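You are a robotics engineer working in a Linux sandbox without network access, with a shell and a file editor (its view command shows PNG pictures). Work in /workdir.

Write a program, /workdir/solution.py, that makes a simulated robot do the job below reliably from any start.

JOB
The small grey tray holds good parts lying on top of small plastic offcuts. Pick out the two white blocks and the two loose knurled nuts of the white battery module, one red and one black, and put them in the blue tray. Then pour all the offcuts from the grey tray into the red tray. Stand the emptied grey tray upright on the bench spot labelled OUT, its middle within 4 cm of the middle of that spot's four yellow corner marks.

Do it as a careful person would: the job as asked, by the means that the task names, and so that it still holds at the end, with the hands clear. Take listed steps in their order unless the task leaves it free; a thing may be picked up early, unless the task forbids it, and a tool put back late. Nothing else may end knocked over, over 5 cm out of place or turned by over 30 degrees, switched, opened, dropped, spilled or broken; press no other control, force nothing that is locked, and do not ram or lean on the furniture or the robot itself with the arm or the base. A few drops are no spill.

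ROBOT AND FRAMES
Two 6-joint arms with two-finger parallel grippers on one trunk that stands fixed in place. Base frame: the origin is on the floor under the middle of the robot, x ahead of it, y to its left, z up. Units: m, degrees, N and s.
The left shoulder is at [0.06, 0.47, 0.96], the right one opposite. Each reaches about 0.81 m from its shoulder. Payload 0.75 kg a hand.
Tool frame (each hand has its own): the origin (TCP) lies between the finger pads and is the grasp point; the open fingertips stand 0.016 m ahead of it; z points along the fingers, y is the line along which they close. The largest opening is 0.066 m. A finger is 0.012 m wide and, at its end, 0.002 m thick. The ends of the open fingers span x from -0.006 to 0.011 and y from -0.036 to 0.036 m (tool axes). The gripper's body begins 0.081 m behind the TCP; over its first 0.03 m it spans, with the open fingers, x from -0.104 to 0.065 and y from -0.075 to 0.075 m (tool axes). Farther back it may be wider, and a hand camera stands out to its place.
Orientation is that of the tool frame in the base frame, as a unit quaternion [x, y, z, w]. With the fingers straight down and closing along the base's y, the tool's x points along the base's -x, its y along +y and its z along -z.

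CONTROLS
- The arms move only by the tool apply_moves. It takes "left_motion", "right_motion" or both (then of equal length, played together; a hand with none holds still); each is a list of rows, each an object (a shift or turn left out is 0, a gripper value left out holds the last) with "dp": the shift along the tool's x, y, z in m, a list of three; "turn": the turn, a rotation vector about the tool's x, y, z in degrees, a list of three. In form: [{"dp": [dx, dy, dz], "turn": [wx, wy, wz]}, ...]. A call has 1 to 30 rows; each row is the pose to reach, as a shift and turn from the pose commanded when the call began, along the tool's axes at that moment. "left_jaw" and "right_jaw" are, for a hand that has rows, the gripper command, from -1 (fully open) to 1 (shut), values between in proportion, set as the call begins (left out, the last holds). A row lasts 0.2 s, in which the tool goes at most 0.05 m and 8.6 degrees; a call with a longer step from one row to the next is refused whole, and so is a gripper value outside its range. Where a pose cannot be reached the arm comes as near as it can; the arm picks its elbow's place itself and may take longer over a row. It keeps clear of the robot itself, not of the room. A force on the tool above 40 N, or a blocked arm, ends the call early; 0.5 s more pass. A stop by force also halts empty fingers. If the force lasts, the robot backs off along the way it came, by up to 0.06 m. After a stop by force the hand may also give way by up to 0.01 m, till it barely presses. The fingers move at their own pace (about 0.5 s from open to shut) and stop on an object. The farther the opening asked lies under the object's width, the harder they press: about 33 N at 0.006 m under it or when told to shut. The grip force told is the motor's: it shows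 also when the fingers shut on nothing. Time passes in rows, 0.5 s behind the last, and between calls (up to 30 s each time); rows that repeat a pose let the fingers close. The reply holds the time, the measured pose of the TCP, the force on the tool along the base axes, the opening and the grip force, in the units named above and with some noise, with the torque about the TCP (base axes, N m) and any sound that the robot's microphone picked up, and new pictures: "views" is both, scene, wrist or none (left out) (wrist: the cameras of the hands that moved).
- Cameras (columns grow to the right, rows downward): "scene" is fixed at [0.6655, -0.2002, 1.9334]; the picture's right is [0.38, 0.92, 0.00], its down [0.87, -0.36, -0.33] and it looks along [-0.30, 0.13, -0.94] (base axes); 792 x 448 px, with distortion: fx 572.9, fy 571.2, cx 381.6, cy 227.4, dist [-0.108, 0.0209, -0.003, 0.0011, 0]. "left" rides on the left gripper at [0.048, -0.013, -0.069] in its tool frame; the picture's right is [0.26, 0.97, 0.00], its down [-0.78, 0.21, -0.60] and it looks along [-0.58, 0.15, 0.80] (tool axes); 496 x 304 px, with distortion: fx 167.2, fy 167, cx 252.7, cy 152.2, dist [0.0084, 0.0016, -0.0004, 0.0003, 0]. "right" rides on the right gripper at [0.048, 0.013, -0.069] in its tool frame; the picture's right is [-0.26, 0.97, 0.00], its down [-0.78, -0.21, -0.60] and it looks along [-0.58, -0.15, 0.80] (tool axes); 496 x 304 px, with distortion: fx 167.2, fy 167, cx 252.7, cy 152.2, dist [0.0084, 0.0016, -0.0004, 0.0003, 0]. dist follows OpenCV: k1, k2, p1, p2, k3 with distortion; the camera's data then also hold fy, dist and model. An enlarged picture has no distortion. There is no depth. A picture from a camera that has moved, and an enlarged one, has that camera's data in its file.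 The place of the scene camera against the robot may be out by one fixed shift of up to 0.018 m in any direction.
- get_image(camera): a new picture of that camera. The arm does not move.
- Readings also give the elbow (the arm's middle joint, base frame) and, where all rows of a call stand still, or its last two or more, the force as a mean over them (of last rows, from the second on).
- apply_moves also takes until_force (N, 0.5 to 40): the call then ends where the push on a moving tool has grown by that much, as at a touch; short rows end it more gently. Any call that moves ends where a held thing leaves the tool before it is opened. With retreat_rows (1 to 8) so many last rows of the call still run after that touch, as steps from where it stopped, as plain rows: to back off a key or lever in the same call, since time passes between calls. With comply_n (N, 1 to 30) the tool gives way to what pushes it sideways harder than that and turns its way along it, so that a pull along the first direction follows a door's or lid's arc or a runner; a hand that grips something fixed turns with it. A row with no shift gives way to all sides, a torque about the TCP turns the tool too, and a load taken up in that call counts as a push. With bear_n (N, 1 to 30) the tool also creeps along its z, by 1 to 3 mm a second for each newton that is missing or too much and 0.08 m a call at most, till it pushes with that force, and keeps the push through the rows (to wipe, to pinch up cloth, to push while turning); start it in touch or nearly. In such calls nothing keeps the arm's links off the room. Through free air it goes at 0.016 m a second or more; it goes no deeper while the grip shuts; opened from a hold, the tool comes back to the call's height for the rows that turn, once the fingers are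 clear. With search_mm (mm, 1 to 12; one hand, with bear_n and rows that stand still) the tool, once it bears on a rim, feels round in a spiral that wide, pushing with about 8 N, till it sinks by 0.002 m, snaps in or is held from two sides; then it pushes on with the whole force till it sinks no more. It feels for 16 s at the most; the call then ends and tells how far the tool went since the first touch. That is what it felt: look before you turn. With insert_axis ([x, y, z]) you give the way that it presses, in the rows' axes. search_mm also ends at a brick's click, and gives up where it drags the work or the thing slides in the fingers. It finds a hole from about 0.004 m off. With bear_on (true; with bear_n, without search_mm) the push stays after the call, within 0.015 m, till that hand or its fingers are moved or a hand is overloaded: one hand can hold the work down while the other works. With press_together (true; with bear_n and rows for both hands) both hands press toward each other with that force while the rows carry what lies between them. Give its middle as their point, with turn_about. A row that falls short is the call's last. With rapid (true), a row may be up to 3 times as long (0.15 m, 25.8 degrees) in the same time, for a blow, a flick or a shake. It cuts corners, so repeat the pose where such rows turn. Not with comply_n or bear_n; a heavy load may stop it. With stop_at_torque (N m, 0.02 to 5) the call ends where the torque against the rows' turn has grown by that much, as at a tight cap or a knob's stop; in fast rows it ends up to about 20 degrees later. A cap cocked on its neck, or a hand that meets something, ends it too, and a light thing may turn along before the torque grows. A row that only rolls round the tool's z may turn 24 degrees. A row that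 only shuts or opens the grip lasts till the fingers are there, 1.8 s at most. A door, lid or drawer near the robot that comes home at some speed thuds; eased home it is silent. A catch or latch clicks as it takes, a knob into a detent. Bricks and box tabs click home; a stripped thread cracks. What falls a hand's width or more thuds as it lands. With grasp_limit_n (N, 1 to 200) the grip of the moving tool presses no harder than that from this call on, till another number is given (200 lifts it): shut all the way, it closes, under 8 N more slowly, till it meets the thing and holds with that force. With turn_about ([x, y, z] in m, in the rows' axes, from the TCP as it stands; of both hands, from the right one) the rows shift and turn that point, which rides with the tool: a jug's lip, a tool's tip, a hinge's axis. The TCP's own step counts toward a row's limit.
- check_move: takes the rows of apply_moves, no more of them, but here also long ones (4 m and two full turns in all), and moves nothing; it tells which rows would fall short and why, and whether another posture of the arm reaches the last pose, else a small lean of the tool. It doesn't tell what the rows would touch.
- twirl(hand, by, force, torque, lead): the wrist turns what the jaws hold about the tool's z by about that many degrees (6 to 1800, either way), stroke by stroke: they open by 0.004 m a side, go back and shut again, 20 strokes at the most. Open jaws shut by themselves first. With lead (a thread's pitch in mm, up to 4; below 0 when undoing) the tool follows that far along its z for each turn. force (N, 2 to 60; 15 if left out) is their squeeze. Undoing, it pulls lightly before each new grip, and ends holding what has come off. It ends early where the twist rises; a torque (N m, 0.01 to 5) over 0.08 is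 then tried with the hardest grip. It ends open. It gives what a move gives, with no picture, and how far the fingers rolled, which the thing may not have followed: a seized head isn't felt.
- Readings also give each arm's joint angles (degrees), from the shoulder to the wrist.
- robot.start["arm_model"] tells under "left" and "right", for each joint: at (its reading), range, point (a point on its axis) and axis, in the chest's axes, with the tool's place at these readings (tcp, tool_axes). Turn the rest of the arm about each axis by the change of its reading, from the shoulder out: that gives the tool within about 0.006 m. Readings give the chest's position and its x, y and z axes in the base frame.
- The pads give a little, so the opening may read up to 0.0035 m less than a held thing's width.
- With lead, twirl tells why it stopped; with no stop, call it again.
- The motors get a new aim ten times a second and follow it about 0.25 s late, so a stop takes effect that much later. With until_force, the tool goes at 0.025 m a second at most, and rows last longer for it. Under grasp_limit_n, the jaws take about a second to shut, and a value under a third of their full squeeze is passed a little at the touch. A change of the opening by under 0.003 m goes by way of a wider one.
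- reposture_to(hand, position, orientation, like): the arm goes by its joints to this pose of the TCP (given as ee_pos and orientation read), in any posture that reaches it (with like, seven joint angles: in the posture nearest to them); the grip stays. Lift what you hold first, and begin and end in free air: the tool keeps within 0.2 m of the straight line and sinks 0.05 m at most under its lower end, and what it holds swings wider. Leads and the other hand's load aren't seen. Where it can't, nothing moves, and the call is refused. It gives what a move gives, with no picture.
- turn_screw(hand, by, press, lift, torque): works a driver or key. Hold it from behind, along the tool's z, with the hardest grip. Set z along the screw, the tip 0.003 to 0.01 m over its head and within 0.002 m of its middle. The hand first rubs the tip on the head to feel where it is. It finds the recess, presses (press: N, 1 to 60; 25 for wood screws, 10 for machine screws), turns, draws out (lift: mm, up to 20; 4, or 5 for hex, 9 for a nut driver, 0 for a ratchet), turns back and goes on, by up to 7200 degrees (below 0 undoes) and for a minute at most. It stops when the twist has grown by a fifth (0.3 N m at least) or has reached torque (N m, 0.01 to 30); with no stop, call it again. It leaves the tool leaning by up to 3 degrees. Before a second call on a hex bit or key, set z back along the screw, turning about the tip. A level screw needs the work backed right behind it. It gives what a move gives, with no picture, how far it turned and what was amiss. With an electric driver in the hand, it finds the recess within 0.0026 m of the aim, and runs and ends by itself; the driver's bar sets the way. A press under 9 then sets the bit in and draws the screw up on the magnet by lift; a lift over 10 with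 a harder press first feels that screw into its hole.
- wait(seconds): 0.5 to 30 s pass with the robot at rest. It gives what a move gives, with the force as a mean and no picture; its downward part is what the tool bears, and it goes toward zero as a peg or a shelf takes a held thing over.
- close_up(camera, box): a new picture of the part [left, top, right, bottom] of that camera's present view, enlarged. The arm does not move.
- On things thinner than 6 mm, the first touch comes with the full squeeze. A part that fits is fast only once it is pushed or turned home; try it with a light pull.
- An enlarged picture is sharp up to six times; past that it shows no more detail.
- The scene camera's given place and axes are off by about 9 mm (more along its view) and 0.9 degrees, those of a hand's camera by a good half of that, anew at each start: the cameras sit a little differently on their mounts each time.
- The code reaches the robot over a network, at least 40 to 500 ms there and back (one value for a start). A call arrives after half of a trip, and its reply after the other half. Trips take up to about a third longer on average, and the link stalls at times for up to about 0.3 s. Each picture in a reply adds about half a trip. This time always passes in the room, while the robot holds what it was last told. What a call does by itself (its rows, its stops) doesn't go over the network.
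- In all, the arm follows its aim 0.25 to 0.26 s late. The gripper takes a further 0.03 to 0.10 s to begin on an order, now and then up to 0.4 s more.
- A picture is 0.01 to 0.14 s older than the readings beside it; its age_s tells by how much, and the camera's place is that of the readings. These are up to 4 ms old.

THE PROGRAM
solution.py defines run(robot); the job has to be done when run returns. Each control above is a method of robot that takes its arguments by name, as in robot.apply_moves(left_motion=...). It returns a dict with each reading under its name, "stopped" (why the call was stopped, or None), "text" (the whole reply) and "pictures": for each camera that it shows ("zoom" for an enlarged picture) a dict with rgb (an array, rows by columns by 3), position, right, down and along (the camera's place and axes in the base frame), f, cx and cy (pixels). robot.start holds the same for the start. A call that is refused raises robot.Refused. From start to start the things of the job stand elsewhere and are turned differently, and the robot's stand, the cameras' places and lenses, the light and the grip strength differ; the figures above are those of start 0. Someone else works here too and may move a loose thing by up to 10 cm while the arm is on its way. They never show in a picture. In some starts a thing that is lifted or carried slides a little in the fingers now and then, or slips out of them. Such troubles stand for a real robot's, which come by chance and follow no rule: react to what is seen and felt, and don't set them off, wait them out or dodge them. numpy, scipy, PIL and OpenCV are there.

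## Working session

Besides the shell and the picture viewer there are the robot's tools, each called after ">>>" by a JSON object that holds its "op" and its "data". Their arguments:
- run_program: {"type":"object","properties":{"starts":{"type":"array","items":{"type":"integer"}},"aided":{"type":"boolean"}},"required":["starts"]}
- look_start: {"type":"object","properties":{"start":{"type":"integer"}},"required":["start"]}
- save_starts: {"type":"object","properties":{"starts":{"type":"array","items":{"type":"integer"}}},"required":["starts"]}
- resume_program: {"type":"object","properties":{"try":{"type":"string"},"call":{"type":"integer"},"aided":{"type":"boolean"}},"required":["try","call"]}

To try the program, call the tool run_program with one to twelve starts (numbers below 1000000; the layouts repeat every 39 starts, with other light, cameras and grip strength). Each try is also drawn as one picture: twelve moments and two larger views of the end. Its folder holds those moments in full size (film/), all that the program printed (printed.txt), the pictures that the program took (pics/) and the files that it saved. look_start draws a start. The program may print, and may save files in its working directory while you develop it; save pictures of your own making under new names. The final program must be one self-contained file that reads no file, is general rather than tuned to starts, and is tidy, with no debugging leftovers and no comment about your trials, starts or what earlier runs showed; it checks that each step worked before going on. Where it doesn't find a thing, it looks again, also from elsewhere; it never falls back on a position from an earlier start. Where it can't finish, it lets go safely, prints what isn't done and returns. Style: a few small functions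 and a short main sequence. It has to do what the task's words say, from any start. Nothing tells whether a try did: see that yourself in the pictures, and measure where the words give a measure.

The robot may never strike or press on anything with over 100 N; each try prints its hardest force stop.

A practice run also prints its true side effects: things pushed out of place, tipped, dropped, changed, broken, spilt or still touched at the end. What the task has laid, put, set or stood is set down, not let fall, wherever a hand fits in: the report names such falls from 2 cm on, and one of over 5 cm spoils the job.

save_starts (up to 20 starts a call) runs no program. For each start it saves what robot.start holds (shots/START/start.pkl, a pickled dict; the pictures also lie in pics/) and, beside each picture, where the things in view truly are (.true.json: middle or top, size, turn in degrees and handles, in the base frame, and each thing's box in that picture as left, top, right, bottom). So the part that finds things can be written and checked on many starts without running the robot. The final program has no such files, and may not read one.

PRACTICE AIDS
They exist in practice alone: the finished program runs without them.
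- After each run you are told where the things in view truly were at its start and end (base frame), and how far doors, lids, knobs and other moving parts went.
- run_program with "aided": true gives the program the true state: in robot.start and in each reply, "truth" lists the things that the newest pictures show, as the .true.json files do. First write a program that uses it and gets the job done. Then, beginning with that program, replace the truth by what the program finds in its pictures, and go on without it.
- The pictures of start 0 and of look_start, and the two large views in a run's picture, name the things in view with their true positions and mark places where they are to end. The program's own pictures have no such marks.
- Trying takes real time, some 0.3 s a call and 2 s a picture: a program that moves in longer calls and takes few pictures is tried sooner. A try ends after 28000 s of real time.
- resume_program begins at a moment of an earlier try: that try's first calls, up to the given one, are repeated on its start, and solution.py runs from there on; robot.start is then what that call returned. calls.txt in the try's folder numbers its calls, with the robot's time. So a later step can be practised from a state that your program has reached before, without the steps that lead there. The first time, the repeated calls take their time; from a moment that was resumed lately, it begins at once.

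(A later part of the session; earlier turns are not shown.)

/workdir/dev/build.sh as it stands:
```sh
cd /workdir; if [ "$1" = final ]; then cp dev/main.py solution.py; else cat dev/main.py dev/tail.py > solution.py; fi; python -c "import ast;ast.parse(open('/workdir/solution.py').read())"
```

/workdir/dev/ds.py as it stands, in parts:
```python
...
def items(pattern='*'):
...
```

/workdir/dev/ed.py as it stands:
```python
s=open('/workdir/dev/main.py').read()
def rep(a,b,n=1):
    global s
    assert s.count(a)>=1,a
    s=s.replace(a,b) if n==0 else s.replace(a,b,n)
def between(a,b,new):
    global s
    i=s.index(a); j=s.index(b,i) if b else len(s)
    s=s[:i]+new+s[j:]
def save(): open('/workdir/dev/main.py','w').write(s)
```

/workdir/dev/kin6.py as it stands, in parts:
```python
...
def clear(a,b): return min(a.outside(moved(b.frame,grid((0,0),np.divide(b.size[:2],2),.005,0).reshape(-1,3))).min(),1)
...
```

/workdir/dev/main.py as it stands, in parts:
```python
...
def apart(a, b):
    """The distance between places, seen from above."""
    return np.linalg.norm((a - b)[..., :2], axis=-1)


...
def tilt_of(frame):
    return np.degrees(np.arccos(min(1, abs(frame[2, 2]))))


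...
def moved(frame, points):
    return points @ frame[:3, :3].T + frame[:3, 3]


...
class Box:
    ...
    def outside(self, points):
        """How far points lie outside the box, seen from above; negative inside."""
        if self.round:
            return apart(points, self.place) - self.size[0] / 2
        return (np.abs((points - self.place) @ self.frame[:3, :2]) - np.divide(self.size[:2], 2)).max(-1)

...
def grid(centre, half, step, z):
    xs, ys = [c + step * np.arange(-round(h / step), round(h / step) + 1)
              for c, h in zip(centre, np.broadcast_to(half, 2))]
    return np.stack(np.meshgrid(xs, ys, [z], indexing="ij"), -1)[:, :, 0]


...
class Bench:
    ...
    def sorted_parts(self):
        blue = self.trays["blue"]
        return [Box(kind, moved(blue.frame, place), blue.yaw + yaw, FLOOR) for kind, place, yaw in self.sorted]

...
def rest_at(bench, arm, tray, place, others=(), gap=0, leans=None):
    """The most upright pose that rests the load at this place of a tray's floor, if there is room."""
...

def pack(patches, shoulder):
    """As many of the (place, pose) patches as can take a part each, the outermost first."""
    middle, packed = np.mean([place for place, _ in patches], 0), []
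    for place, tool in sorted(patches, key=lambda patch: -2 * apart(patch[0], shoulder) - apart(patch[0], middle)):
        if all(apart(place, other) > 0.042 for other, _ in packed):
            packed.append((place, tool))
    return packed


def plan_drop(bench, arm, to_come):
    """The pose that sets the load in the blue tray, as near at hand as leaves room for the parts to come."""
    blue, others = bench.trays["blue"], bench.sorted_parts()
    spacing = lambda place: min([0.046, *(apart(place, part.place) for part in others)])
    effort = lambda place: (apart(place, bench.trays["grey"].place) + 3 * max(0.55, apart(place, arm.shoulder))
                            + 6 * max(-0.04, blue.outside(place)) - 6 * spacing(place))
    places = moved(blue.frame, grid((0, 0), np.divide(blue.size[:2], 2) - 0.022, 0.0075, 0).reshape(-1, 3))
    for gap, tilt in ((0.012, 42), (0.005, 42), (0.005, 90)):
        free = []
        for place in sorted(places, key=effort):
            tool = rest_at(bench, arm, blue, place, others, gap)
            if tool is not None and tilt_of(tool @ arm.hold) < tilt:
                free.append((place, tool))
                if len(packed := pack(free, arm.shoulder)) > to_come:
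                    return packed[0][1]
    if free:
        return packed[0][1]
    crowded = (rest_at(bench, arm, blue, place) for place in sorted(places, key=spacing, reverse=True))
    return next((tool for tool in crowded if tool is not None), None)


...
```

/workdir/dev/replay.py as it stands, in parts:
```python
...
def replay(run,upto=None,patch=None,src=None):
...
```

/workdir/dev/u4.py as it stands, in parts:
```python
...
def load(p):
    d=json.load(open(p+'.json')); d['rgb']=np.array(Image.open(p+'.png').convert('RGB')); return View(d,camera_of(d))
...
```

View /workdir/dev/a.png

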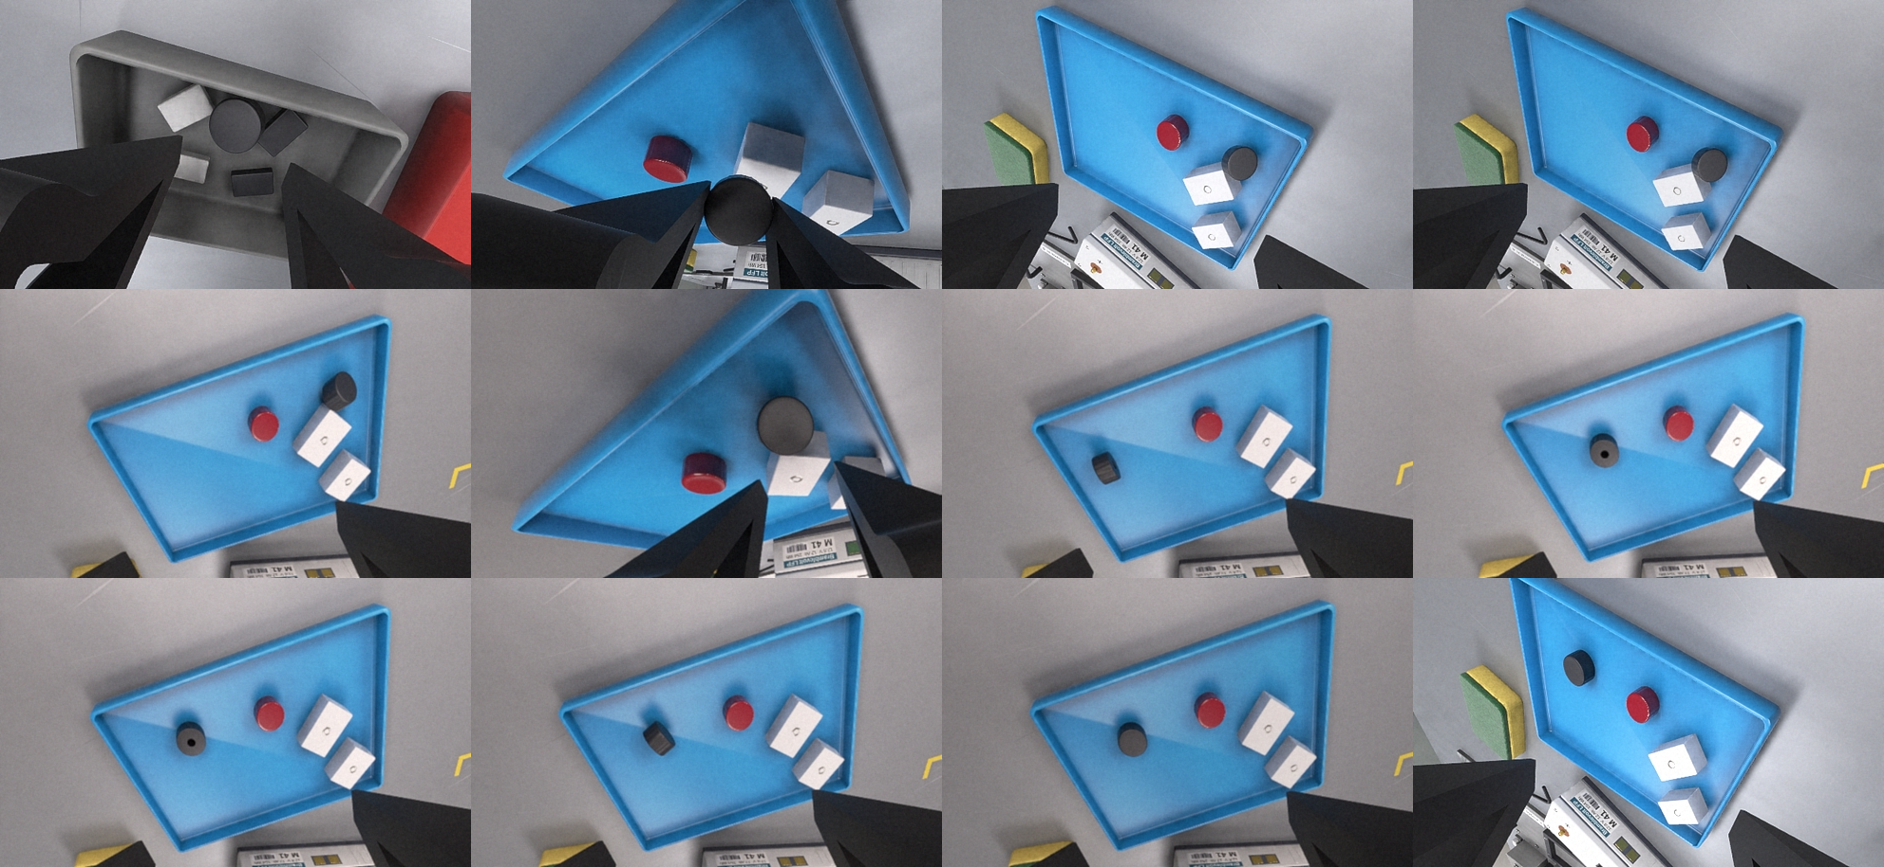

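```bash
cd /workdir; cp solution.py dev/final_v12.py; sh dev/build.sh; grep -c "" solution.py
```

```text
1468
```

>>> {"op": "run_program", "data": {"starts": [185,146], "aided": true}}

```text
start 185: the program ran to its end; ended at 192 s after 121 calls; force stops 0; side effects: none; picture: runs/055_start185/film.png
truly, at the start (base frame, m): spacer block middle [0.47, 0.116, 0.9], turned 90.0 degrees; busbar tray top [0.547, -0.138, 0.884], turned -90.0 degrees; spacer block middle [0.47, 0.185, 0.898], turned 89.0 degrees; knurled terminal nut middle [0.486, 0.148, 0.894], turned 89.0 degrees; knurled terminal nut middle [0.454, 0.149, 0.894], turned 92.0 degrees; scrap tray middle [0.47, 0.15, 0.9], turned 90.0 degrees; reject tray middle [0.478, 0.387, 0.9], turned -79.0 degrees; plastic offcut middle [0.485, 0.125, 0.887], turned 90.0 degrees; plastic offcut middle [0.485, 0.17, 0.887], turned 110.0 degrees; outfeed spot top [0.69, 0.18, 0.88], turned 90.0 degrees
truly, at the end (base frame, m): spacer block middle [0.577, -0.066, 0.894], turned 136.0 degrees; busbar tray top [0.547, -0.138, 0.884], turned -90.0 degrees; spacer block middle [0.506, -0.114, 0.893], turned 126.0 degrees; knurled terminal nut middle [0.534, -0.077, 0.891], turned 49.0 degrees; knurled terminal nut middle [0.51, -0.07, 0.891], turned 36.0 degrees; scrap tray middle [0.702, 0.18, 0.9], turned 71.0 degrees; reject tray middle [0.478, 0.387, 0.9], turned -80.0 degrees; plastic offcut middle [0.502, 0.456, 0.887], turned -40.0 degrees; plastic offcut middle [0.474, 0.45, 0.891], turned 156.0 degrees; plastic offcut middle [0.481, 0.5, 0.887], turned 82.0 degrees; plastic offcut middle [0.433, 0.433, 0.887], turned 101.0 degrees; outfeed spot top [0.69, 0.18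, 0.88], turned 90.0 degrees; knurled terminal nut middle [0.646, 0.59, 0.946], turned -87.0 degrees
truly, parts that move: test button slides from 0 (shut) to 3 (open) mm: -0 at the start, -0 to -0 on the way, -0 at the end; probe switch turns from 0 (shut) to 90 (open) degrees: 0 at the start, 0 to 0 on the way, 0 at the end; emergency stop button slides from 0 (shut) to 8 (open) mm: 0 at the start, 0 to 0 on the way, 0 at the end; test range dial turns from 0 (shut) to 90 (open) degrees: 0 at the start, 0 to 0 on the way, 0 at the end; right clamp arm turns from 0 (shut) to 85 (open) degrees: 0 at the start, 0 to 0 on the way, 0 at the end
calls 121 clock 192.0

start 146: the program ran to its end; ended at 298 s after 173 calls; force stops 0; side effects: none; picture: runs/055_start146/film.png
truly, at the start (base frame, m): spacer block middle [0.47, 0.116, 0.9], turned 90.0 degrees; busbar tray top [0.547, -0.138, 0.884], turned -90.0 degrees; spacer block middle [0.47, 0.185, 0.898], turned 89.0 degrees; knurled terminal nut middle [0.486, 0.148, 0.894], turned 89.0 degrees; knurled terminal nut middle [0.454, 0.149, 0.894], turned 92.0 degrees; scrap tray middle [0.47, 0.15, 0.9], turned 90.0 degrees; reject tray middle [0.478, 0.387, 0.9], turned -79.0 degrees; plastic offcut middle [0.485, 0.125, 0.887], turned 90.0 degrees; plastic offcut middle [0.485, 0.17, 0.887], turned 110.0 degrees; plastic offcut middle [0.455, 0.125, 0.887], turned 130.0 degrees; plastic offcut middle [0.455, 0.17, 0.887], turned 150.0 degrees; outfeed spot top [0.69, 0.18, 0.88], turned 90.0 degrees
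truly, at the end (base frame, m): spacer block middle [0.585, -0.057, 0.894], turned 134.0 degrees; busbar tray top [0.548, -0.139, 0.884], turned -90.0 degrees; spacer block middle [0.544, -0.083, 0.893], turned 134.0 degrees; knurled terminal nut middle [0.517, -0.128, 0.891], turned 47.0 degrees; knurled terminal nut middle [0.523, -0.183, 0.891], turned -178.0 degrees; scrap tray middle [0.692, 0.188, 0.9], turned 81.0 degrees; reject tray middle [0.478, 0.387, 0.9], turned -80.0 degrees; plastic offcut middle [0.482, 0.435, 0.887], turned -118.0 degrees; plastic offcut middle [0.495, 0.5, 0.887], turned -59.0 degrees; plastic offcut middle [0.483, 0.36, 0.895], turned -104.0 degrees; plastic offcut middle [0.492, 0.388, 0.887], turned -140.0 degrees; outfeed spot top [0.69, 0.18, 0.88], turned 90.0 degrees
truly, parts that move: test button slides from 0 (shut) to 3 (open) mm: -0 at the start, -0 to -0 on the way, -0 at the end; probe switch turns from 0 (shut) to 90 (open) degrees: 0 at the start, 0 to 0 on the way, 0 at the end; test range dial turns from 0 (shut) to 90 (open) degrees: 0 at the start, 0 to 0 on the way, 0 at the end; right clamp arm turns from 0 (shut) to 85 (open) degrees: 0 at the start, 0 to 0 on the way, 0 at the end; emergency stop button slides from 0 (shut) to 8 (open) mm: 0 at the start, 0 to 0 on the way, 0 at the end
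calls 173 clock 297.9
```

```bash
cd /workdir; cp dev/final_v12.py solution.py; for r in runs/055_start185 runs/055_start146; do echo $r; grep -E "plan_drop|grip |find_parts|fit_tray blue" $r/log.txt | sed -n '1,200p' | awk '{split($1,a,"#"); if (a[2]>=58 && a[2]<=96) print}' | cut -c1-130; done
```

```text
runs/055_start185
#58 85s grip 0.0 -> 24.8 [479.8 146.7 908.6] h-2 t20 
#59 86s plan_drop [523.2 -76.3 910.2] h-50 t45 cpu 1.6
#61 91s fit_tray blue[ 540.7 -141.8]89 off [ 0.8 -0.   0.1 -3.2  1.2  5.9] 
#64 95s grip 35.8 -> 36.0 [521.7 -76.6 904.9] h-49 t45 
#67 99s fit_tray blue[ 539.  -143.1]88 off [ 0.7  0.   0.1 -3.1  1.2  5.9] 
#68 99s fit_tray blue[ 540.3 -143.2]88 off [ 0.7  0.   0.1 -2.9  1.1  6. ] 
#68 99s find_parts block[ 497.4 -117.4]-56 block[571.5 -72.4]-45 
#68 99s find_parts red nut[531.1 -83.2]-45 
#71 103s find_parts black nut[447.  143.7]0 
#73 107s find_parts black nut[447. 145.]0 
#76 112s grip 0.0 -> 22.1 [450.9 146.9 906.5] h-1 t0 
#77 113s plan_drop [496.3 -61.4 910.8] h-51 t40 
#79 117s fit_tray blue[ 540.3 -143.2]88 off [ 0.7  0.1 -0.  -3.3  1.2  6.1] 
#82 121s grip 33.1 -> 33.3 [493.8 -61.2 908.4] h-50 t40 
#85 125s fit_tray blue[ 538.  -144.4]88 off [ 0.7  0.1 -0.  -3.2  1.2  6.1] 
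#86 125s fit_tray blue[ 539.1 -144.3]88 off [ 0.7  0.  -0.1 -3.1  1.1  6.3] 
#86 125s find_parts block[ 496.3 -118.2]-56 block[570.8 -73.9]-47 
#86 125s find_parts red nut[531.3 -84.7]0 
#86 125s find_parts black nut[508.5 -76.7]-18 
#88 127s fit_tray blue[ 538.  -143.8]88 off [ 0.7  0.2  0.  -3.   1.1  6.3] 
#89 127s fit_tray blue[ 539.  -143.9]88 off [ 0.6  0.2  0.  -2.9  1.   6.4] 
#89 127s find_parts block[570.7 -73.5]-45 block[ 496.4 -118.3]-56 
#89 127s find_parts red nut[531.2 -84.5]0 
#89 127s find_parts black nut[508.6 -76.6]-18 
runs/055_start146
#58 89s grip 0.0 -> 25.0 [483.9 146.4 910.3] h-1 t20 
#59 90s plan_drop [ 502.  -124.9  911.7] h-53 t50 cpu 1.6
#61 95s fit_tray blue[ 545.3 -138.7]89 off [ 0.9  0.3 -0.6 -2.9  1.5  5.4] 
#64 100s grip 35.9 -> 35.9 [ 504.9 -123.9  917.6] h-53 t50 
#67 104s fit_tray blue[ 542.3 -143.2]88 off [ 0.9  0.4 -0.5 -2.8  1.5  5.5] 
#68 104s fit_tray blue[ 543.2 -143. ]88 off [ 0.8  0.3 -0.6 -2.6  1.5  5.5] 
#68 104s find_parts block[534.9 -83.9]-52 block[581.6 -62.7]-45 
#68 104s find_parts red nut[ 514.5 -133.7]0 
#71 108s find_parts black nut[449.8 143.5]0 
#73 112s find_parts black nut[451.3 143.9]0 
#76 116s grip 0.0 -> 22.2 [454.7 143.5 906.7] h-2 t0 
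#77 118s plan_drop [504.3 -62.7 910.7] h-50 t40 cpu 1.8
#79 123s fit_tray blue[ 543.4 -143.3]89 off [ 0.8  0.3 -0.7 -2.8  1.2  5.3] 
#82 128s grip 33.2 -> 33.2 [504.4 -63.  912. ] h-50 t40 
#85 132s fit_tray blue[ 542.3 -145. ]88 off [ 0.8  0.4 -0.5 -2.7  1.2  5.4] 
#86 132s fit_tray blue[ 543.2 -144.6]88 off [ 0.7  0.4 -0.6 -2.5  1.2  5.5] 
#86 132s find_parts block[537.7 -87.6]-50 block[581.4 -64.2]-48 
#86 132s find_parts red nut[ 514.3 -135.2]0 
#86 132s find_parts black nut[515.8 -70.8]-27 
#88 135s fit_tray blue[ 541.6 -144.2]88 off [ 0.7  0.5 -0.5 -2.5  1.3  5.5] 
#89 135s fit_tray blue[ 542.2 -143.9]88 off [ 0.7  0.5 -0.5 -2.5  1.2  5.5] 
#89 135s find_parts block[536.9 -87.3]-50 block[580.5 -63.6]-45 
#89 135s find_parts red nut[ 513.  -134.3]-45 
#89 135s find_parts black nut[515.3 -70.3]-27 
#92 142s fit_tray blue[ 542.6 -144.3]89 off [ 0.7  0.5 -0.5 -2.7  0.9  5.3] 
#93 142s fit_tray blue[ 543.5 -145.6]89 off [ 0.7  0.5 -0.4 -2.9  0.7  5.2] 
#93 142s find_parts block[539.1 -85.9]-49 block[581.4 -63.5]-45 
#93 142s find_parts red nut[ 513.9 -139. ]-90 
#93 142s find_parts black nut[513.3 -76.6]-25 
#95 146s fit_tray blue[ 542.1 -146.4]88 off [ 0.7  0.5 -0.4 -2.8  0.7  5.2] 
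#96 146s fit_tray blue[ 543.  -145.8]88 off [ 0.6  0.4 -0.4 -2.7  0.8  5.3] 
#96 146s find_parts block[537.4 -86.6]-50 block[580.9 -64.2]-47 
#96 146s find_parts red nut[ 514.  -138.3]-90 
#96 146s find_parts black nut[514.1 -75.3]-45 
```

```bash
cd /workdir/dev; cat replay.py | head -50; sed -n 1,60p kin6.py
```

```text
"""replay(run, upto): rerun a run's own solution.py on its logged replies; returns its globals and the live objects."""
import sys,pickle,types,numpy as np
class End(BaseException): pass
class Fake:
    class Refused(Exception): pass
    def __init__(s,run,upto=None):
        s.start,s.log=pickle.load(open(f'/workdir/runs/{run}/log.pkl','rb')); s.i=0; s.upto=upto or len(s.log)
    def __getattr__(s,n):
        def f(**k):
            if s.i>=s.upto: raise End
            name,_,o=s.log[s.i]; s.i+=1
            if name!=n: print('diverged at',s.i,name,n); raise End
            return o
        return f
def replay(run,upto=None,patch=None,src=None):
    code=open(src or f'/workdir/runs/{run}/solution.py').read(); extra=code.split("print('calls', len(_LOG), 'clock', r.clock)")[-1] if "_LOG" in code else ""; code=code.split("# ---- development logging")[0]+extra.replace("def _run","def run").replace("_bx(g)","0")
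    M=types.ModuleType('m'); exec(compile(code,'m','exec'),M.__dict__); live={}
    for c in('Bench','Arm'):
        def hook(cls):
            init=cls.__init__
            def w(self,*a): init(self,*a); live[getattr(self,'side','bench')]=self
            cls.__init__=w
        hook(getattr(M,c))
    r=Fake(run,upto)
    if patch: patch(M,r)
    try: M.run(r)
    except End: pass
    return M,live,r
"""Whole runs on an ideal arm with true perception: kin.py moved? seeds layouts..."""
import sys,pickle,time; sys.path.insert(0,'/workdir/dev')
import main; from main import *
np.set_printoptions(precision=0,suppress=True,linewidth=200)
S=pickle.load(open('/workdir/dev/t14.pkl','rb')); TR=pickle.load(open('/workdir/dev/layouts.pkl','rb'))
main.LAG[:]=0; W={}; ARMS=[]
class Dummy:
    def hide(s,*a): pass
class Rb:
    class Refused(Exception): pass
    def __init__(s,i): s.start=pickle.load(open(f'/workdir/shots/{i}/start.pkl','rb')); s.r=dict(s.start,stopped=None,text=''); s.arms={h:Arm(s,h) for h in('left','right')}; s.q={h:a.joints for h,a in s.arms.items()}; s.rows=0
    def put(s,h,T,like):
        a=s.arms[h]; s.q[h]=q=a.inverse(T,like); s.r=dict(s.r); s.r.update({h+'_ee_pos':T[:3,3],h+'_orientation':Rotation.from_matrix(T[:3,:3]).as_quat(),h+'_joint angles':np.insert(q*a.mirror,2,0)}); return s.r
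    def reposture_to(s,hand,position,orientation,like): return s.put(hand,pose(position,Rotation.from_quat(orientation).as_matrix()),np.delete(like,2)*s.arms[hand].mirror)
    def apply_moves(s,**k):
        h='left' if 'left_motion' in k else 'right'; T0=s.arms[h].forward(s.q[h])
        for row in k[h+'_motion']: s.put(h,T0@pose(row['dp'],turn(row['turn'],1)),s.q[h]); s.rows+=1
        if h+'_jaw' in k:
            w=(1-k[h+'_jaw'])/2*JAW; s.r[h+'_grip_force']=33*(w==0)
            if w==0:
                p=min(W['parts'],key=lambda p:apart(p.place,T0[:3,3])); w=.002
                if T0[2,3]<.9145 and apart(p.place,T0[:3,3])<.018: w=p.size[1]; W['parts'].remove(p)
            s.r[h+'_width']=w
        return s.r
def survey(b,arms):
    ARMS[:]=arms
    for a in arms: a.jump(a.rest)
    b.trays=dict(W['trays']); b.spot=W['spot']; b.clutter=W['clutter']
def calibrate(a): a.mount=np.eye(4)
TL=[]
def note_left(b,t,nl=Bench.note_left):
    a=[x for x in ARMS if x.held][0]; fr=a.tool@a.hold; tl=lambda T:np.degrees(np.arccos(np.clip(T[2,2],-1,1)))
    if t.kind!="grey": TL.append("%s %2.0f(%2.0f)"%(t.kind[:3],tl(fr),180-tl(a.tool)))
    nl(b,t)
    if t.kind=='grey': W['trays']['grey']=t
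    else: W['parts'].append(Box(t.kind,t.place+rng.normal(0,.003,3),t.yaw,FLOOR))
noisy=lambda t:Box(t.kind,t.place+rng.normal(0,.001,3),t.yaw+rng.normal(0,1),t.place[2])
main.survey=survey; Arm.calibrate=calibrate; Arm.view=lambda a,p=None:Dummy(); Bench.view=lambda a,p=None:Dummy(); Bench.note_left=note_left
main.find_tray=lambda v,k,*a,**kw:noisy(W['trays'][k]); Arm.fit_tray=lambda a,v,t,*r:noisy(W['trays'][t.kind]); main.find_spot=lambda *a:W['spot']; main.is_littered=lambda *a:False; Bench.look_for_spill=lambda b:[]
main.find_parts=lambda v,k,c,h,t=None:[noisy(p) for p in W['parts'] if p.kind==k and t is not None and t.outside(p.place)<0]
NEED=[0,None]
def tipped_one():
    P=[p for p in W['parts'] if W['trays']['blue'].outside(p.place)<0]
    if NEED[1] is None and len(P)==4:
        i=rng.integers(4); p=P[i]; W['parts'].remove(p); NEED[:]=[3,Box(p.kind,p.place,rng.uniform(0,360),FLOOR)]; W['parts'].append(NEED[1]); TL.clear()
    return NEED[1]
def is_up(v,part):
    t=tipped_one(); return not(t and NEED[0]>0 and apart(t.place,part.place)<0.01)
main.is_upright=is_up
_nl=Bench.note_left
def nl2(b,t):
    _nl(b,t)
    if NEED[1] is not None and t.kind!='grey':
        a=[x for x in ARMS if x.held][0]; p=W['parts'].pop(); p=Box(p.kind,p.place,bearing(a.tool[:3,1]),FLOOR); W['parts'].append(p); NEED[:]=[NEED[0]-1,p]
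Bench.note_left=nl2
def clear(a,b): return min(a.outside(moved(b.frame,grid((0,0),np.divide(b.size[:2],2),.005,0).reshape(-1,3))).min(),1)
for seed in range(*map(int,sys.argv[2].split(':'))):
  for i in map(int,sys.argv[3:]) if sys.argv[3:] else range(39):
    rng=np.random.default_rng([seed,i]); tr,spot,cl=S[i]; T=TR[i]
    W.update(trays={k:Box(k,T[n][:2],tr[k].yaw if k!='grey' else 90) for k,n in(('grey','scrap tray'),('blue','busbar tray'),('red','reject tray'))},spot=np.r_[T['outfeed spot'][:2],BENCH],clutter=cl.astype('f4')); note=''
```

```bash
cd /workdir/dev; cat > u14.py <<'E'
import sys; sys.path.insert(0,'/workdir/dev')
from replay import *
import cv2
ims=[]
for run in ('055_start185','055_start146'):
    row=[]
    def patch(M,r):
        pd=M.plan_drop
        def plan_drop(bench,arm,to_come):
            out=pd(bench,arm,to_come); blue,others=bench.trays['blue'],bench.sorted_parts()
            im=np.full((380,380,3),255,'u1'); px=lambda p:(int((p[1]+0.19)*2000),int((p[0]-0.45)*2000))
            poly=lambda b,c:cv2.polylines(im,[np.array([px(M.moved(b.frame,np.array([sx*b.size[0]/2,sy*b.size[1]/2,0]))) for sx,sy in((1,1),(1,-1),(-1,-1),(-1,1))])],True,c)
            poly(blue,(255,0,0))
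            for o in others: cv2.circle(im,px(o.place),23,(0,0,0)) if o.round else poly(o,(0,0,0))
            for p in M.moved(blue.frame,M.grid((0,0),np.divide(blue.size[:2],2)-0.012,0.005,0).reshape(-1,3)):
                if M.apart(p,arm.shoulder)>0.8: continue
                for oth,gap,c in ((others,0.012,(0,160,0)),(others,0.005,(0,200,255)),(others,0.0,(0,0,255)),((),0,(200,200,200))):
                    t=M.rest_at(bench,arm,blue,p,oth,gap)
                    if t is not None: cv2.circle(im,px(p),4 if M.tilt_of(t@arm.hold)<42 else 2,c,-1); break
            cv2.drawMarker(im,px(M.moved(out,arm.load.mean(0))),(255,0,255),0,20,2)
            cv2.putText(im,'%s grasp %.0f rest %.0f'%(arm.held.kind,M.tilt_of(arm.hold),M.tilt_of(out@arm.hold)),(5,370),0,0.55,(0,0,0))
            row.append(im); return out
        M.plan_drop=plan_drop
    replay(run,84,patch); ims.append(np.hstack(row[:4]))
cv2.imwrite('a.png',np.vstack(ims))
E
python3 u14.py
```

```text
(no output)
```

View /workdir/dev/a.png

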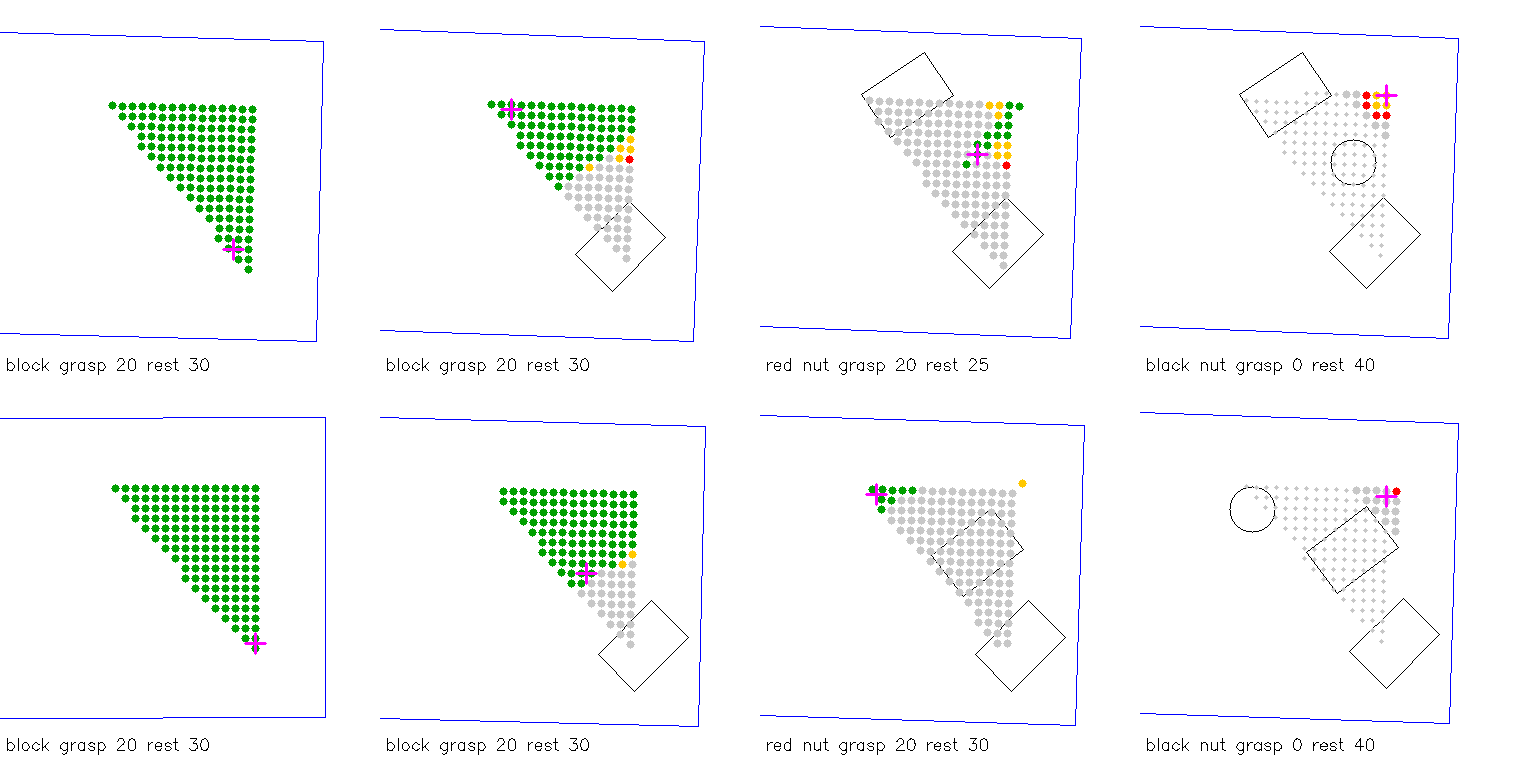

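```bash
cd /workdir/dev; sed -n 60,90p kin6.py; python3 - <<'E'
s=open('kin6.py').read()
s=s.replace("import main; from main import *","import importlib,os; main=importlib.import_module(os.environ.get('M','main')); globals().update({k:v for k,v in vars(main).items() if k[0]!='_'})")
s=s.replace("main.is_upright=is_up","""main.is_upright=lambda *a:True
GAPS=[]; _pd=main.plan_drop
def pd(b,a,n):
    t=_pd(b,a,n)
    if t is not None: GAPS.append(min([.099,*(o.outside(moved(t,a.load)).min() for o in b.sorted_parts())])*1e3); GAPS.append(tilt_of(t@a.hold))
    return t
main.plan_drop=pd""")
open('kin7.py','w').write(s)
E
```

```text
    W.update(trays={k:Box(k,T[n][:2],tr[k].yaw if k!='grey' else 90) for k,n in(('grey','scrap tray'),('blue','busbar tray'),('red','reject tray'))},spot=np.r_[T['outfeed spot'][:2],BENCH],clutter=cl.astype('f4')); note=''
    if sys.argv[1]!='none':
        k=sys.argv[1]; b=Bench(None); b.clutter=W['clutter']
        for _ in range(200):
            a=rng.uniform(0,360); d=rng.uniform(.04,.1)*spin(a)[:,0]; o=W['trays'][k]; n=Box(k,o.place+d,o.yaw+rng.uniform(-20,20))
            if all(clear(n,t)>.01 for t in [*W['trays'].values(),Box('grey',W['spot'],90)] if t.kind!=k or t.place[0]==W['spot'][0]) and b.to_clutter(moved(n.frame,n.corners())).min()>.01 and n.place[0]>.3: W['trays'][k]=n; note='%s %s %.0f'%(k,d[:2]*1e3,n.yaw); break
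    g=W['trays']['grey']; W['parts']=[Box(k,moved(g.frame,np.array([y,-x,0])),g.yaw,z) for k,x,y,z in(('block',0,-.034,.889),('block',0,.035,.889),('red nut',.016,-.002,.887),('black nut',-.016,-.001,.887))]
    NEED[:]=[0,None]; main.clear_tray=lambda *a:True; out=[]; main.print=lambda *a:out.append(' '.join(map(str,a))[:70]); r=Rb(i); t0=time.time(); main.run(r)
    print(seed,i,note,'L' if g.place[1]>0 else 'R',*TL,dict(Counter(out)) or '',flush=True); TL.clear()
```

```bash
cd /workdir/dev; python3 - <<'E'
s=open('kin7.py').read()
s=s.replace("print(seed,i,note,'L' if g.place[1]>0 else 'R',*TL,dict(Counter(out)) or '',flush=True); TL.clear()","print(seed,i,'gap %.0f tilt %.0f'%(min(GAPS[::2]),max(GAPS[1::2])),dict(Counter(out)) or '',flush=True); TL.clear(); GAPS.clear()")
open('kin7.py','w').write(s)
from ed import *
rep('''def pack(patches, shoulder):
    """As many of the (place, pose) patches as can take a part each, the outermost first."""
    middle, packed = np.mean([place for place, _ in patches], 0), []
''','''def pack(patches, shoulder, others):
    """As many of the (place, pose) patches as can take a part each, the outermost and loneliest first."""
    middle, packed = np.mean([np.mean([place for place, _ in patches], 0), *(one.place for one in others)], 0), []
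''')
rep('pack(free, arm.shoulder)','pack(free, arm.shoulder, others)')
save()
E
(M=main_v12 timeout 560 python3 kin7.py none 0:10 29 4 23 > k1.txt &  M=main timeout 560 python3 kin7.py none 0:10 29 4 23 > k2.txt; wait); paste k1.txt k2.txt | sort -k2,2n -k1,1n
```

```text
0 4 gap 12 tilt 40 	0 4 gap 12 tilt 40 
1 4 gap 16 tilt 30 	1 4 gap 12 tilt 35 
2 4 gap 15 tilt 35 	2 4 gap 13 tilt 35 
3 4 gap 13 tilt 30 	3 4 gap 13 tilt 35 
4 4 gap 13 tilt 30 	4 4 gap 15 tilt 35 
5 4 gap 16 tilt 40 	5 4 gap 12 tilt 40 
6 4 gap 17 tilt 30 	6 4 gap 13 tilt 30 
7 4 gap 18 tilt 40 	7 4 gap 15 tilt 35 
8 4 gap 19 tilt 35 	8 4 gap 19 tilt 35 
9 4 gap 14 tilt 40 	9 4 gap 16 tilt 40 
0 23 gap 14 tilt 25 	0 23 gap 13 tilt 25 
1 23 gap 15 tilt 35 	1 23 gap 15 tilt 35 
2 23 gap 13 tilt 35 	2 23 gap 14 tilt 35 
3 23 gap 12 tilt 30 	3 23 gap 12 tilt 40 
4 23 gap 14 tilt 35 	4 23 gap 14 tilt 35 
5 23 gap 13 tilt 25 	5 23 gap 14 tilt 25 
6 23 gap 14 tilt 35 	6 23 gap 12 tilt 40 
7 23 gap 14 tilt 35 	7 23 gap 12 tilt 35 
8 23 gap 14 tilt 35 	8 23 gap 12 tilt 35 
9 23 gap 14 tilt 35 	9 23 gap 14 tilt 35 
0 29 gap 7 tilt 45 	0 29 gap 5 tilt 45 
1 29 gap 13 tilt 50 	1 29 gap 14 tilt 45 
2 29 gap 21 tilt 40 	2 29 gap 21 tilt 40 
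3 29 gap 15 tilt 40 	3 29 gap 12 tilt 40 
4 29 gap 15 tilt 50 	4 29 gap 15 tilt 50 
5 29 gap 6 tilt 40 	5 29 gap 6 tilt 40 
6 29 gap 17 tilt 45 	6 29 gap 14 tilt 45 
7 29 gap 16 tilt 40 	7 29 gap 19 tilt 40 
8 29 gap 9 tilt 40 	8 29 gap 16 tilt 40 
9 29 gap 18 tilt 40 	9 29 gap 18 tilt 40 
```

```bash
cd /workdir; sh dev/build.sh; python3 -c "import ast;ast.parse(open('solution.py').read())"
```

```text
(no output)
```

>>> {"op": "run_program", "data": {"starts": [146,185,29,68,107], "aided": true}}

```text
start 146: the program ran to its end; ended at 199 s after 119 calls; force stops 0; side effects: none; picture: runs/056_start146/film.png
truly, at the start (base frame, m): spacer block middle [0.47, 0.116, 0.9], turned 90.0 degrees; busbar tray top [0.547, -0.138, 0.884], turned -90.0 degrees; spacer block middle [0.47, 0.185, 0.898], turned 89.0 degrees; knurled terminal nut middle [0.486, 0.148, 0.894], turned 89.0 degrees; knurled terminal nut middle [0.454, 0.149, 0.894], turned 92.0 degrees; scrap tray middle [0.47, 0.15, 0.9], turned 90.0 degrees; reject tray middle [0.478, 0.387, 0.9], turned -79.0 degrees; plastic offcut middle [0.485, 0.125, 0.887], turned 90.0 degrees; plastic offcut middle [0.485, 0.17, 0.887], turned 110.0 degrees; plastic offcut middle [0.455, 0.125, 0.887], turned 130.0 degrees; plastic offcut middle [0.455, 0.17, 0.887], turned 150.0 degrees; outfeed spot top [0.69, 0.18, 0.88], turned 90.0 degrees
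truly, at the end (base frame, m): spacer block middle [0.582, -0.065, 0.894], turned 133.0 degrees; busbar tray top [0.547, -0.138, 0.884], turned -90.0 degrees; spacer block middle [0.505, -0.11, 0.893], turned 128.0 degrees; knurled terminal nut middle [0.54, -0.079, 0.891], turned 50.0 degrees; knurled terminal nut middle [0.506, -0.062, 0.891], turned 43.0 degrees; scrap tray middle [0.689, 0.184, 0.9], turned 80.0 degrees; reject tray middle [0.478, 0.387, 0.9], turned -79.0 degrees; plastic offcut middle [0.442, 0.43, 0.887], turned 144.0 degrees; plastic offcut middle [0.535, 0.477, 0.895], turned 132.0 degrees; plastic offcut middle [0.39, 0.484, 0.887], turned 63.0 degrees; plastic offcut middle [0.429, 0.455, 0.887], turned 167.0 degrees; outfeed spot top [0.69, 0.18, 0.88], turned 90.0 degrees
truly, parts that move: test button slides from 0 (shut) to 3 (open) mm: -0 at the start, -0 to -0 on the way, -0 at the end; probe switch turns from 0 (shut) to 90 (open) degrees: 0 at the start, 0 to 0 on the way, 0 at the end; test range dial turns from 0 (shut) to 90 (open) degrees: 0 at the start, 0 to 0 on the way, 0 at the end; right clamp arm turns from 0 (shut) to 85 (open) degrees: 0 at the start, 0 to 0 on the way, 0 at the end; emergency stop button slides from 0 (shut) to 8 (open) mm: 0 at the start, 0 to 0 on the way, 0 at the end
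Setback: a move is out of reach
calls 119 clock 199.2

start 185: the program ran to its end; ended at 191 s after 122 calls; force stops 0; side effects: none; picture: runs/056_start185/film.png
truly, at the start (base frame, m): spacer block middle [0.47, 0.116, 0.9], turned 90.0 degrees; busbar tray top [0.547, -0.138, 0.884], turned -90.0 degrees; spacer block middle [0.47, 0.185, 0.898], turned 89.0 degrees; knurled terminal nut middle [0.486, 0.148, 0.894], turned 89.0 degrees; knurled terminal nut middle [0.454, 0.149, 0.894], turned 92.0 degrees; scrap tray middle [0.47, 0.15, 0.9], turned 90.0 degrees; reject tray middle [0.478, 0.387, 0.9], turned -79.0 degrees; plastic offcut middle [0.485, 0.125, 0.887], turned 90.0 degrees; plastic offcut middle [0.485, 0.17, 0.887], turned 110.0 degrees; outfeed spot top [0.69, 0.18, 0.88], turned 90.0 degrees
truly, at the end (base frame, m): spacer block middle [0.586, -0.06, 0.894], turned 134.0 degrees; busbar tray top [0.547, -0.138, 0.884], turned -90.0 degrees; spacer block middle [0.507, -0.112, 0.893], turned 125.0 degrees; knurled terminal nut middle [0.55, -0.096, 0.891], turned 53.0 degrees; knurled terminal nut middle [0.508, -0.061, 0.891], turned 50.0 degrees; scrap tray middle [0.693, 0.176, 0.9], turned 81.0 degrees; reject tray middle [0.478, 0.387, 0.9], turned -80.0 degrees; plastic offcut middle [0.493, 0.48, 0.887], turned 169.0 degrees; plastic offcut middle [0.48, 0.435, 0.891], turned -58.0 degrees; plastic offcut middle [0.512, 0.498, 0.887], turned 24.0 degrees; plastic offcut middle [0.444, 0.47, 0.887], turned -126.0 degrees; outfeed spot top [0.69, 0.18, 0.88], turned 90.0 degrees; knurled terminal nut middle [0.646, 0.59, 0.946], turned -87.0 degrees
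truly, parts that move: test button slides from 0 (shut) to 3 (open) mm: -0 at the start, -0 to -0 on the way, -0 at the end; probe switch turns from 0 (shut) to 90 (open) degrees: 0 at the start, 0 to 0 on the way, 0 at the end; emergency stop button slides from 0 (shut) to 8 (open) mm: 0 at the start, 0 to 0 on the way, 0 at the end; test range dial turns from 0 (shut) to 90 (open) degrees: 0 at the start, 0 to 0 on the way, 0 at the end; right clamp arm turns from 0 (shut) to 85 (open) degrees: 0 at the start, 0 to 0 on the way, 0 at the end
calls 122 clock 191.1

start 29: the program ran to its end; ended at 179 s after 122 calls; force stops 0; side effects: none; picture: runs/056_start29/film.png
truly, at the start (base frame, m): spacer block middle [0.47, 0.116, 0.9], turned 90.0 degrees; busbar tray top [0.547, -0.138, 0.884], turned -90.0 degrees; spacer block middle [0.47, 0.185, 0.898], turned 89.0 degrees; knurled terminal nut middle [0.486, 0.148, 0.894], turned 89.0 degrees; knurled terminal nut middle [0.454, 0.149, 0.894], turned 92.0 degrees; scrap tray middle [0.47, 0.15, 0.9], turned 90.0 degrees; reject tray middle [0.478, 0.387, 0.9], turned -79.0 degrees; plastic offcut middle [0.485, 0.125, 0.887], turned 90.0 degrees; plastic offcut middle [0.485, 0.17, 0.887], turned 110.0 degrees; plastic offcut middle [0.455, 0.125, 0.887], turned 130.0 degrees; plastic offcut middle [0.455, 0.17, 0.887], turned 150.0 degrees; outfeed spot top [0.69, 0.18, 0.88], turned 90.0 degrees
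truly, at the end (base frame, m): spacer block middle [0.58, -0.057, 0.894], turned 136.0 degrees; busbar tray top [0.547, -0.138, 0.884], turned -90.0 degrees; spacer block middle [0.506, -0.11, 0.893], turned 127.0 degrees; knurled terminal nut middle [0.541, -0.076, 0.891], turned 59.0 degrees; knurled terminal nut middle [0.517, -0.068, 0.891], turned 47.0 degrees; scrap tray middle [0.692, 0.177, 0.9], turned 80.0 degrees; reject tray middle [0.478, 0.387, 0.9], turned -80.0 degrees; plastic offcut middle [0.454, 0.459, 0.887], turned -11.0 degrees; plastic offcut middle [0.539, 0.413, 0.887], turned 102.0 degrees; plastic offcut middle [0.413, 0.404, 0.887], turned 95.0 degrees; plastic offcut middle [0.43, 0.443, 0.887], turned -58.0 degrees; outfeed spot top [0.69, 0.18, 0.88], turned 90.0 degrees
truly, parts that move: test button slides from 0 (shut) to 3 (open) mm: -0 at the start, -0 to -0 on the way, -0 at the end; probe switch turns from 0 (shut) to 90 (open) degrees: 0 at the start, 0 to 0 on the way, 0 at the end; right clamp arm turns from 0 (shut) to 85 (open) degrees: 0 at the start, 0 to 0 on the way, 0 at the end
calls 122 clock 179.1

start 68: the program ran to its end; ended at 176 s after 122 calls; force stops 0; side effects: none; picture: runs/056_start68/film.png
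truly, at the start (base frame, m): spacer block middle [0.47, 0.116, 0.9], turned 90.0 degrees; busbar tray top [0.547, -0.138, 0.884], turned -90.0 degrees; spacer block middle [0.47, 0.185, 0.898], turned 89.0 degrees; knurled terminal nut middle [0.486, 0.148, 0.894], turned 89.0 degrees; knurled terminal nut middle [0.454, 0.149, 0.894], turned 92.0 degrees; scrap tray middle [0.47, 0.15, 0.9], turned 90.0 degrees; reject tray middle [0.478, 0.387, 0.9], turned -79.0 degrees; plastic offcut middle [0.485, 0.125, 0.887], turned 90.0 degrees; plastic offcut middle [0.485, 0.17, 0.887], turned 110.0 degrees; plastic offcut middle [0.455, 0.125, 0.887], turned 130.0 degrees; plastic offcut middle [0.455, 0.17, 0.887], turned 150.0 degrees; outfeed spot top [0.69, 0.18, 0.88], turned 90.0 degrees
truly, at the end (base frame, m): spacer block middle [0.579, -0.06, 0.894], turned 132.0 degrees; busbar tray top [0.547, -0.138, 0.884], turned -90.0 degrees; spacer block middle [0.515, -0.121, 0.893], turned 126.0 degrees; knurled terminal nut middle [0.542, -0.084, 0.891], turned 51.0 degrees; knurled terminal nut middle [0.517, -0.066, 0.891], turned 50.0 degrees; scrap tray middle [0.694, 0.177, 0.9], turned 80.0 degrees; reject tray middle [0.478, 0.387, 0.9], turned -80.0 degrees; plastic offcut middle [0.469, 0.397, 0.887], turned 43.0 degrees; plastic offcut middle [0.505, 0.517, 0.887], turned 49.0 degrees; plastic offcut middle [0.454, 0.444, 0.887], turned 149.0 degrees; plastic offcut middle [0.469, 0.426, 0.887], turned 47.0 degrees; outfeed spot top [0.69, 0.18, 0.88], turned 90.0 degrees; knurled terminal nut middle [0.646, 0.59, 0.946], turned -87.0 degrees
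truly, parts that move: test button slides from 0 (shut) to 3 (open) mm: -0 at the start, -0 to -0 on the way, -0 at the end; test range dial turns from 0 (shut) to 90 (open) degrees: 0 at the start, 0 to 0 on the way, 0 at the end; probe switch turns from 0 (shut) to 90 (open) degrees: 0 at the start, 0 to 0 on the way, 0 at the end; emergency stop button slides from 0 (shut) to 8 (open) mm: 0 at the start, 0 to 0 on the way, 0 at the end; right clamp arm turns from 0 (shut) to 85 (open) degrees: 0 at the start, 0 to 0 on the way, 0 at the end
calls 122 clock 176.0

start 107: the program ran to its end; ended at 220 s after 122 calls; force stops 0; side effects: none; picture: runs/056_start107/film.png
truly, at the start (base frame, m): spacer block middle [0.47, 0.116, 0.9], turned 90.0 degrees; busbar tray top [0.547, -0.138, 0.884], turned -90.0 degrees; spacer block middle [0.47, 0.185, 0.898], turned 89.0 degrees; knurled terminal nut middle [0.486, 0.148, 0.894], turned 89.0 degrees; knurled terminal nut middle [0.454, 0.149, 0.894], turned 92.0 degrees; scrap tray middle [0.47, 0.15, 0.9], turned 90.0 degrees; reject tray middle [0.478, 0.387, 0.9], turned -79.0 degrees; plastic offcut middle [0.485, 0.125, 0.887], turned 90.0 degrees; plastic offcut middle [0.485, 0.17, 0.887], turned 110.0 degrees; plastic offcut middle [0.455, 0.125, 0.887], turned 130.0 degrees; plastic offcut middle [0.455, 0.17, 0.887], turned 150.0 degrees; outfeed spot top [0.69, 0.18, 0.88], turned 90.0 degrees
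truly, at the end (base frame, m): spacer block middle [0.58, -0.058, 0.894], turned 134.0 degrees; busbar tray top [0.547, -0.138, 0.884], turned -90.0 degrees; spacer block middle [0.505, -0.109, 0.893], turned 125.0 degrees; knurled terminal nut middle [0.542, -0.077, 0.891], turned 49.0 degrees; knurled terminal nut middle [0.509, -0.059, 0.891], turned 47.0 degrees; scrap tray middle [0.692, 0.176, 0.9], turned 80.0 degrees; reject tray middle [0.478, 0.387, 0.9], turned -80.0 degrees; plastic offcut middle [0.473, 0.396, 0.887], turned 38.0 degrees; plastic offcut middle [0.492, 0.488, 0.887], turned -76.0 degrees; plastic offcut middle [0.405, 0.483, 0.887], turned -93.0 degrees; plastic offcut middle [0.441, 0.41, 0.891], turned -117.0 degrees; outfeed spot top [0.69, 0.18, 0.88], turned 90.0 degrees
truly, parts that move: test button slides from 0 (shut) to 3 (open) mm: -0 at the start, -0 to -0 on the way, -0 at the end; probe switch turns from 0 (shut) to 90 (open) degrees: 0 at the start, 0 to 0 on the way, 0 at the end; right clamp arm turns from 0 (shut) to 85 (open) degrees: 0 at the start, 0 to 0 on the way, 0 at the end
calls 122 clock 219.6
```

```bash
cd /workdir; cp dev/final_v12.py solution.py; for r in runs/056_start*; do echo $r; grep -E "plan_drop" $r/log.txt | cut -c1-70; done
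```

```text
runs/056_start107
#22 38s plan_drop [578.3 -57.6 914.8] h-45 t50 
#41 71s plan_drop [ 506.9 -109.3  915.3] h-52 t50 
#59 100s plan_drop [537.6 -71.1 911.6] h-49 t50 cpu 1.7
#77 131s plan_drop [504.5 -51.4 911.7] h-50 t35 
runs/056_start146
#22 36s plan_drop [576.9 -63.4 915.2] h-46 t50 
#39 61s plan_drop [ 504.3 -112.6  916.2] h-53 t50 
#57 88s plan_drop [533.6 -74.4 911.8] h-49 t50 cpu 1.8
#75 117s plan_drop [498.  -53.9 911.4] h-50 t35 
runs/056_start185
#22 34s plan_drop [577.2 -56.7 914.2] h-46 t50 
#41 62s plan_drop [ 504.3 -109.2  915.5] h-53 t50 
#59 88s plan_drop [541.5 -88.5 911. ] h-49 t50 
#77 112s plan_drop [501.1 -54.1 911.4] h-50 t35 
runs/056_start29
#22 31s plan_drop [576.7 -56.7 914.5] h-46 t50 
#41 56s plan_drop [ 501.9 -107.2  919.8] h-53 t50 
#59 80s plan_drop [533.3 -72.9 910.9] h-49 t50 cpu 1.7
#77 104s plan_drop [503.6 -59.6 910.7] h-50 t40 
runs/056_start68
#22 30s plan_drop [576.1 -59.1 915.3] h-46 t50 
#41 56s plan_drop [ 515.1 -114.3  916.6] h-52 t50 
#59 79s plan_drop [537.2 -76.6 911.6] h-49 t50 cpu 1.8
#77 102s plan_drop [508.5 -53.2 910.4] h-49 t40 
```

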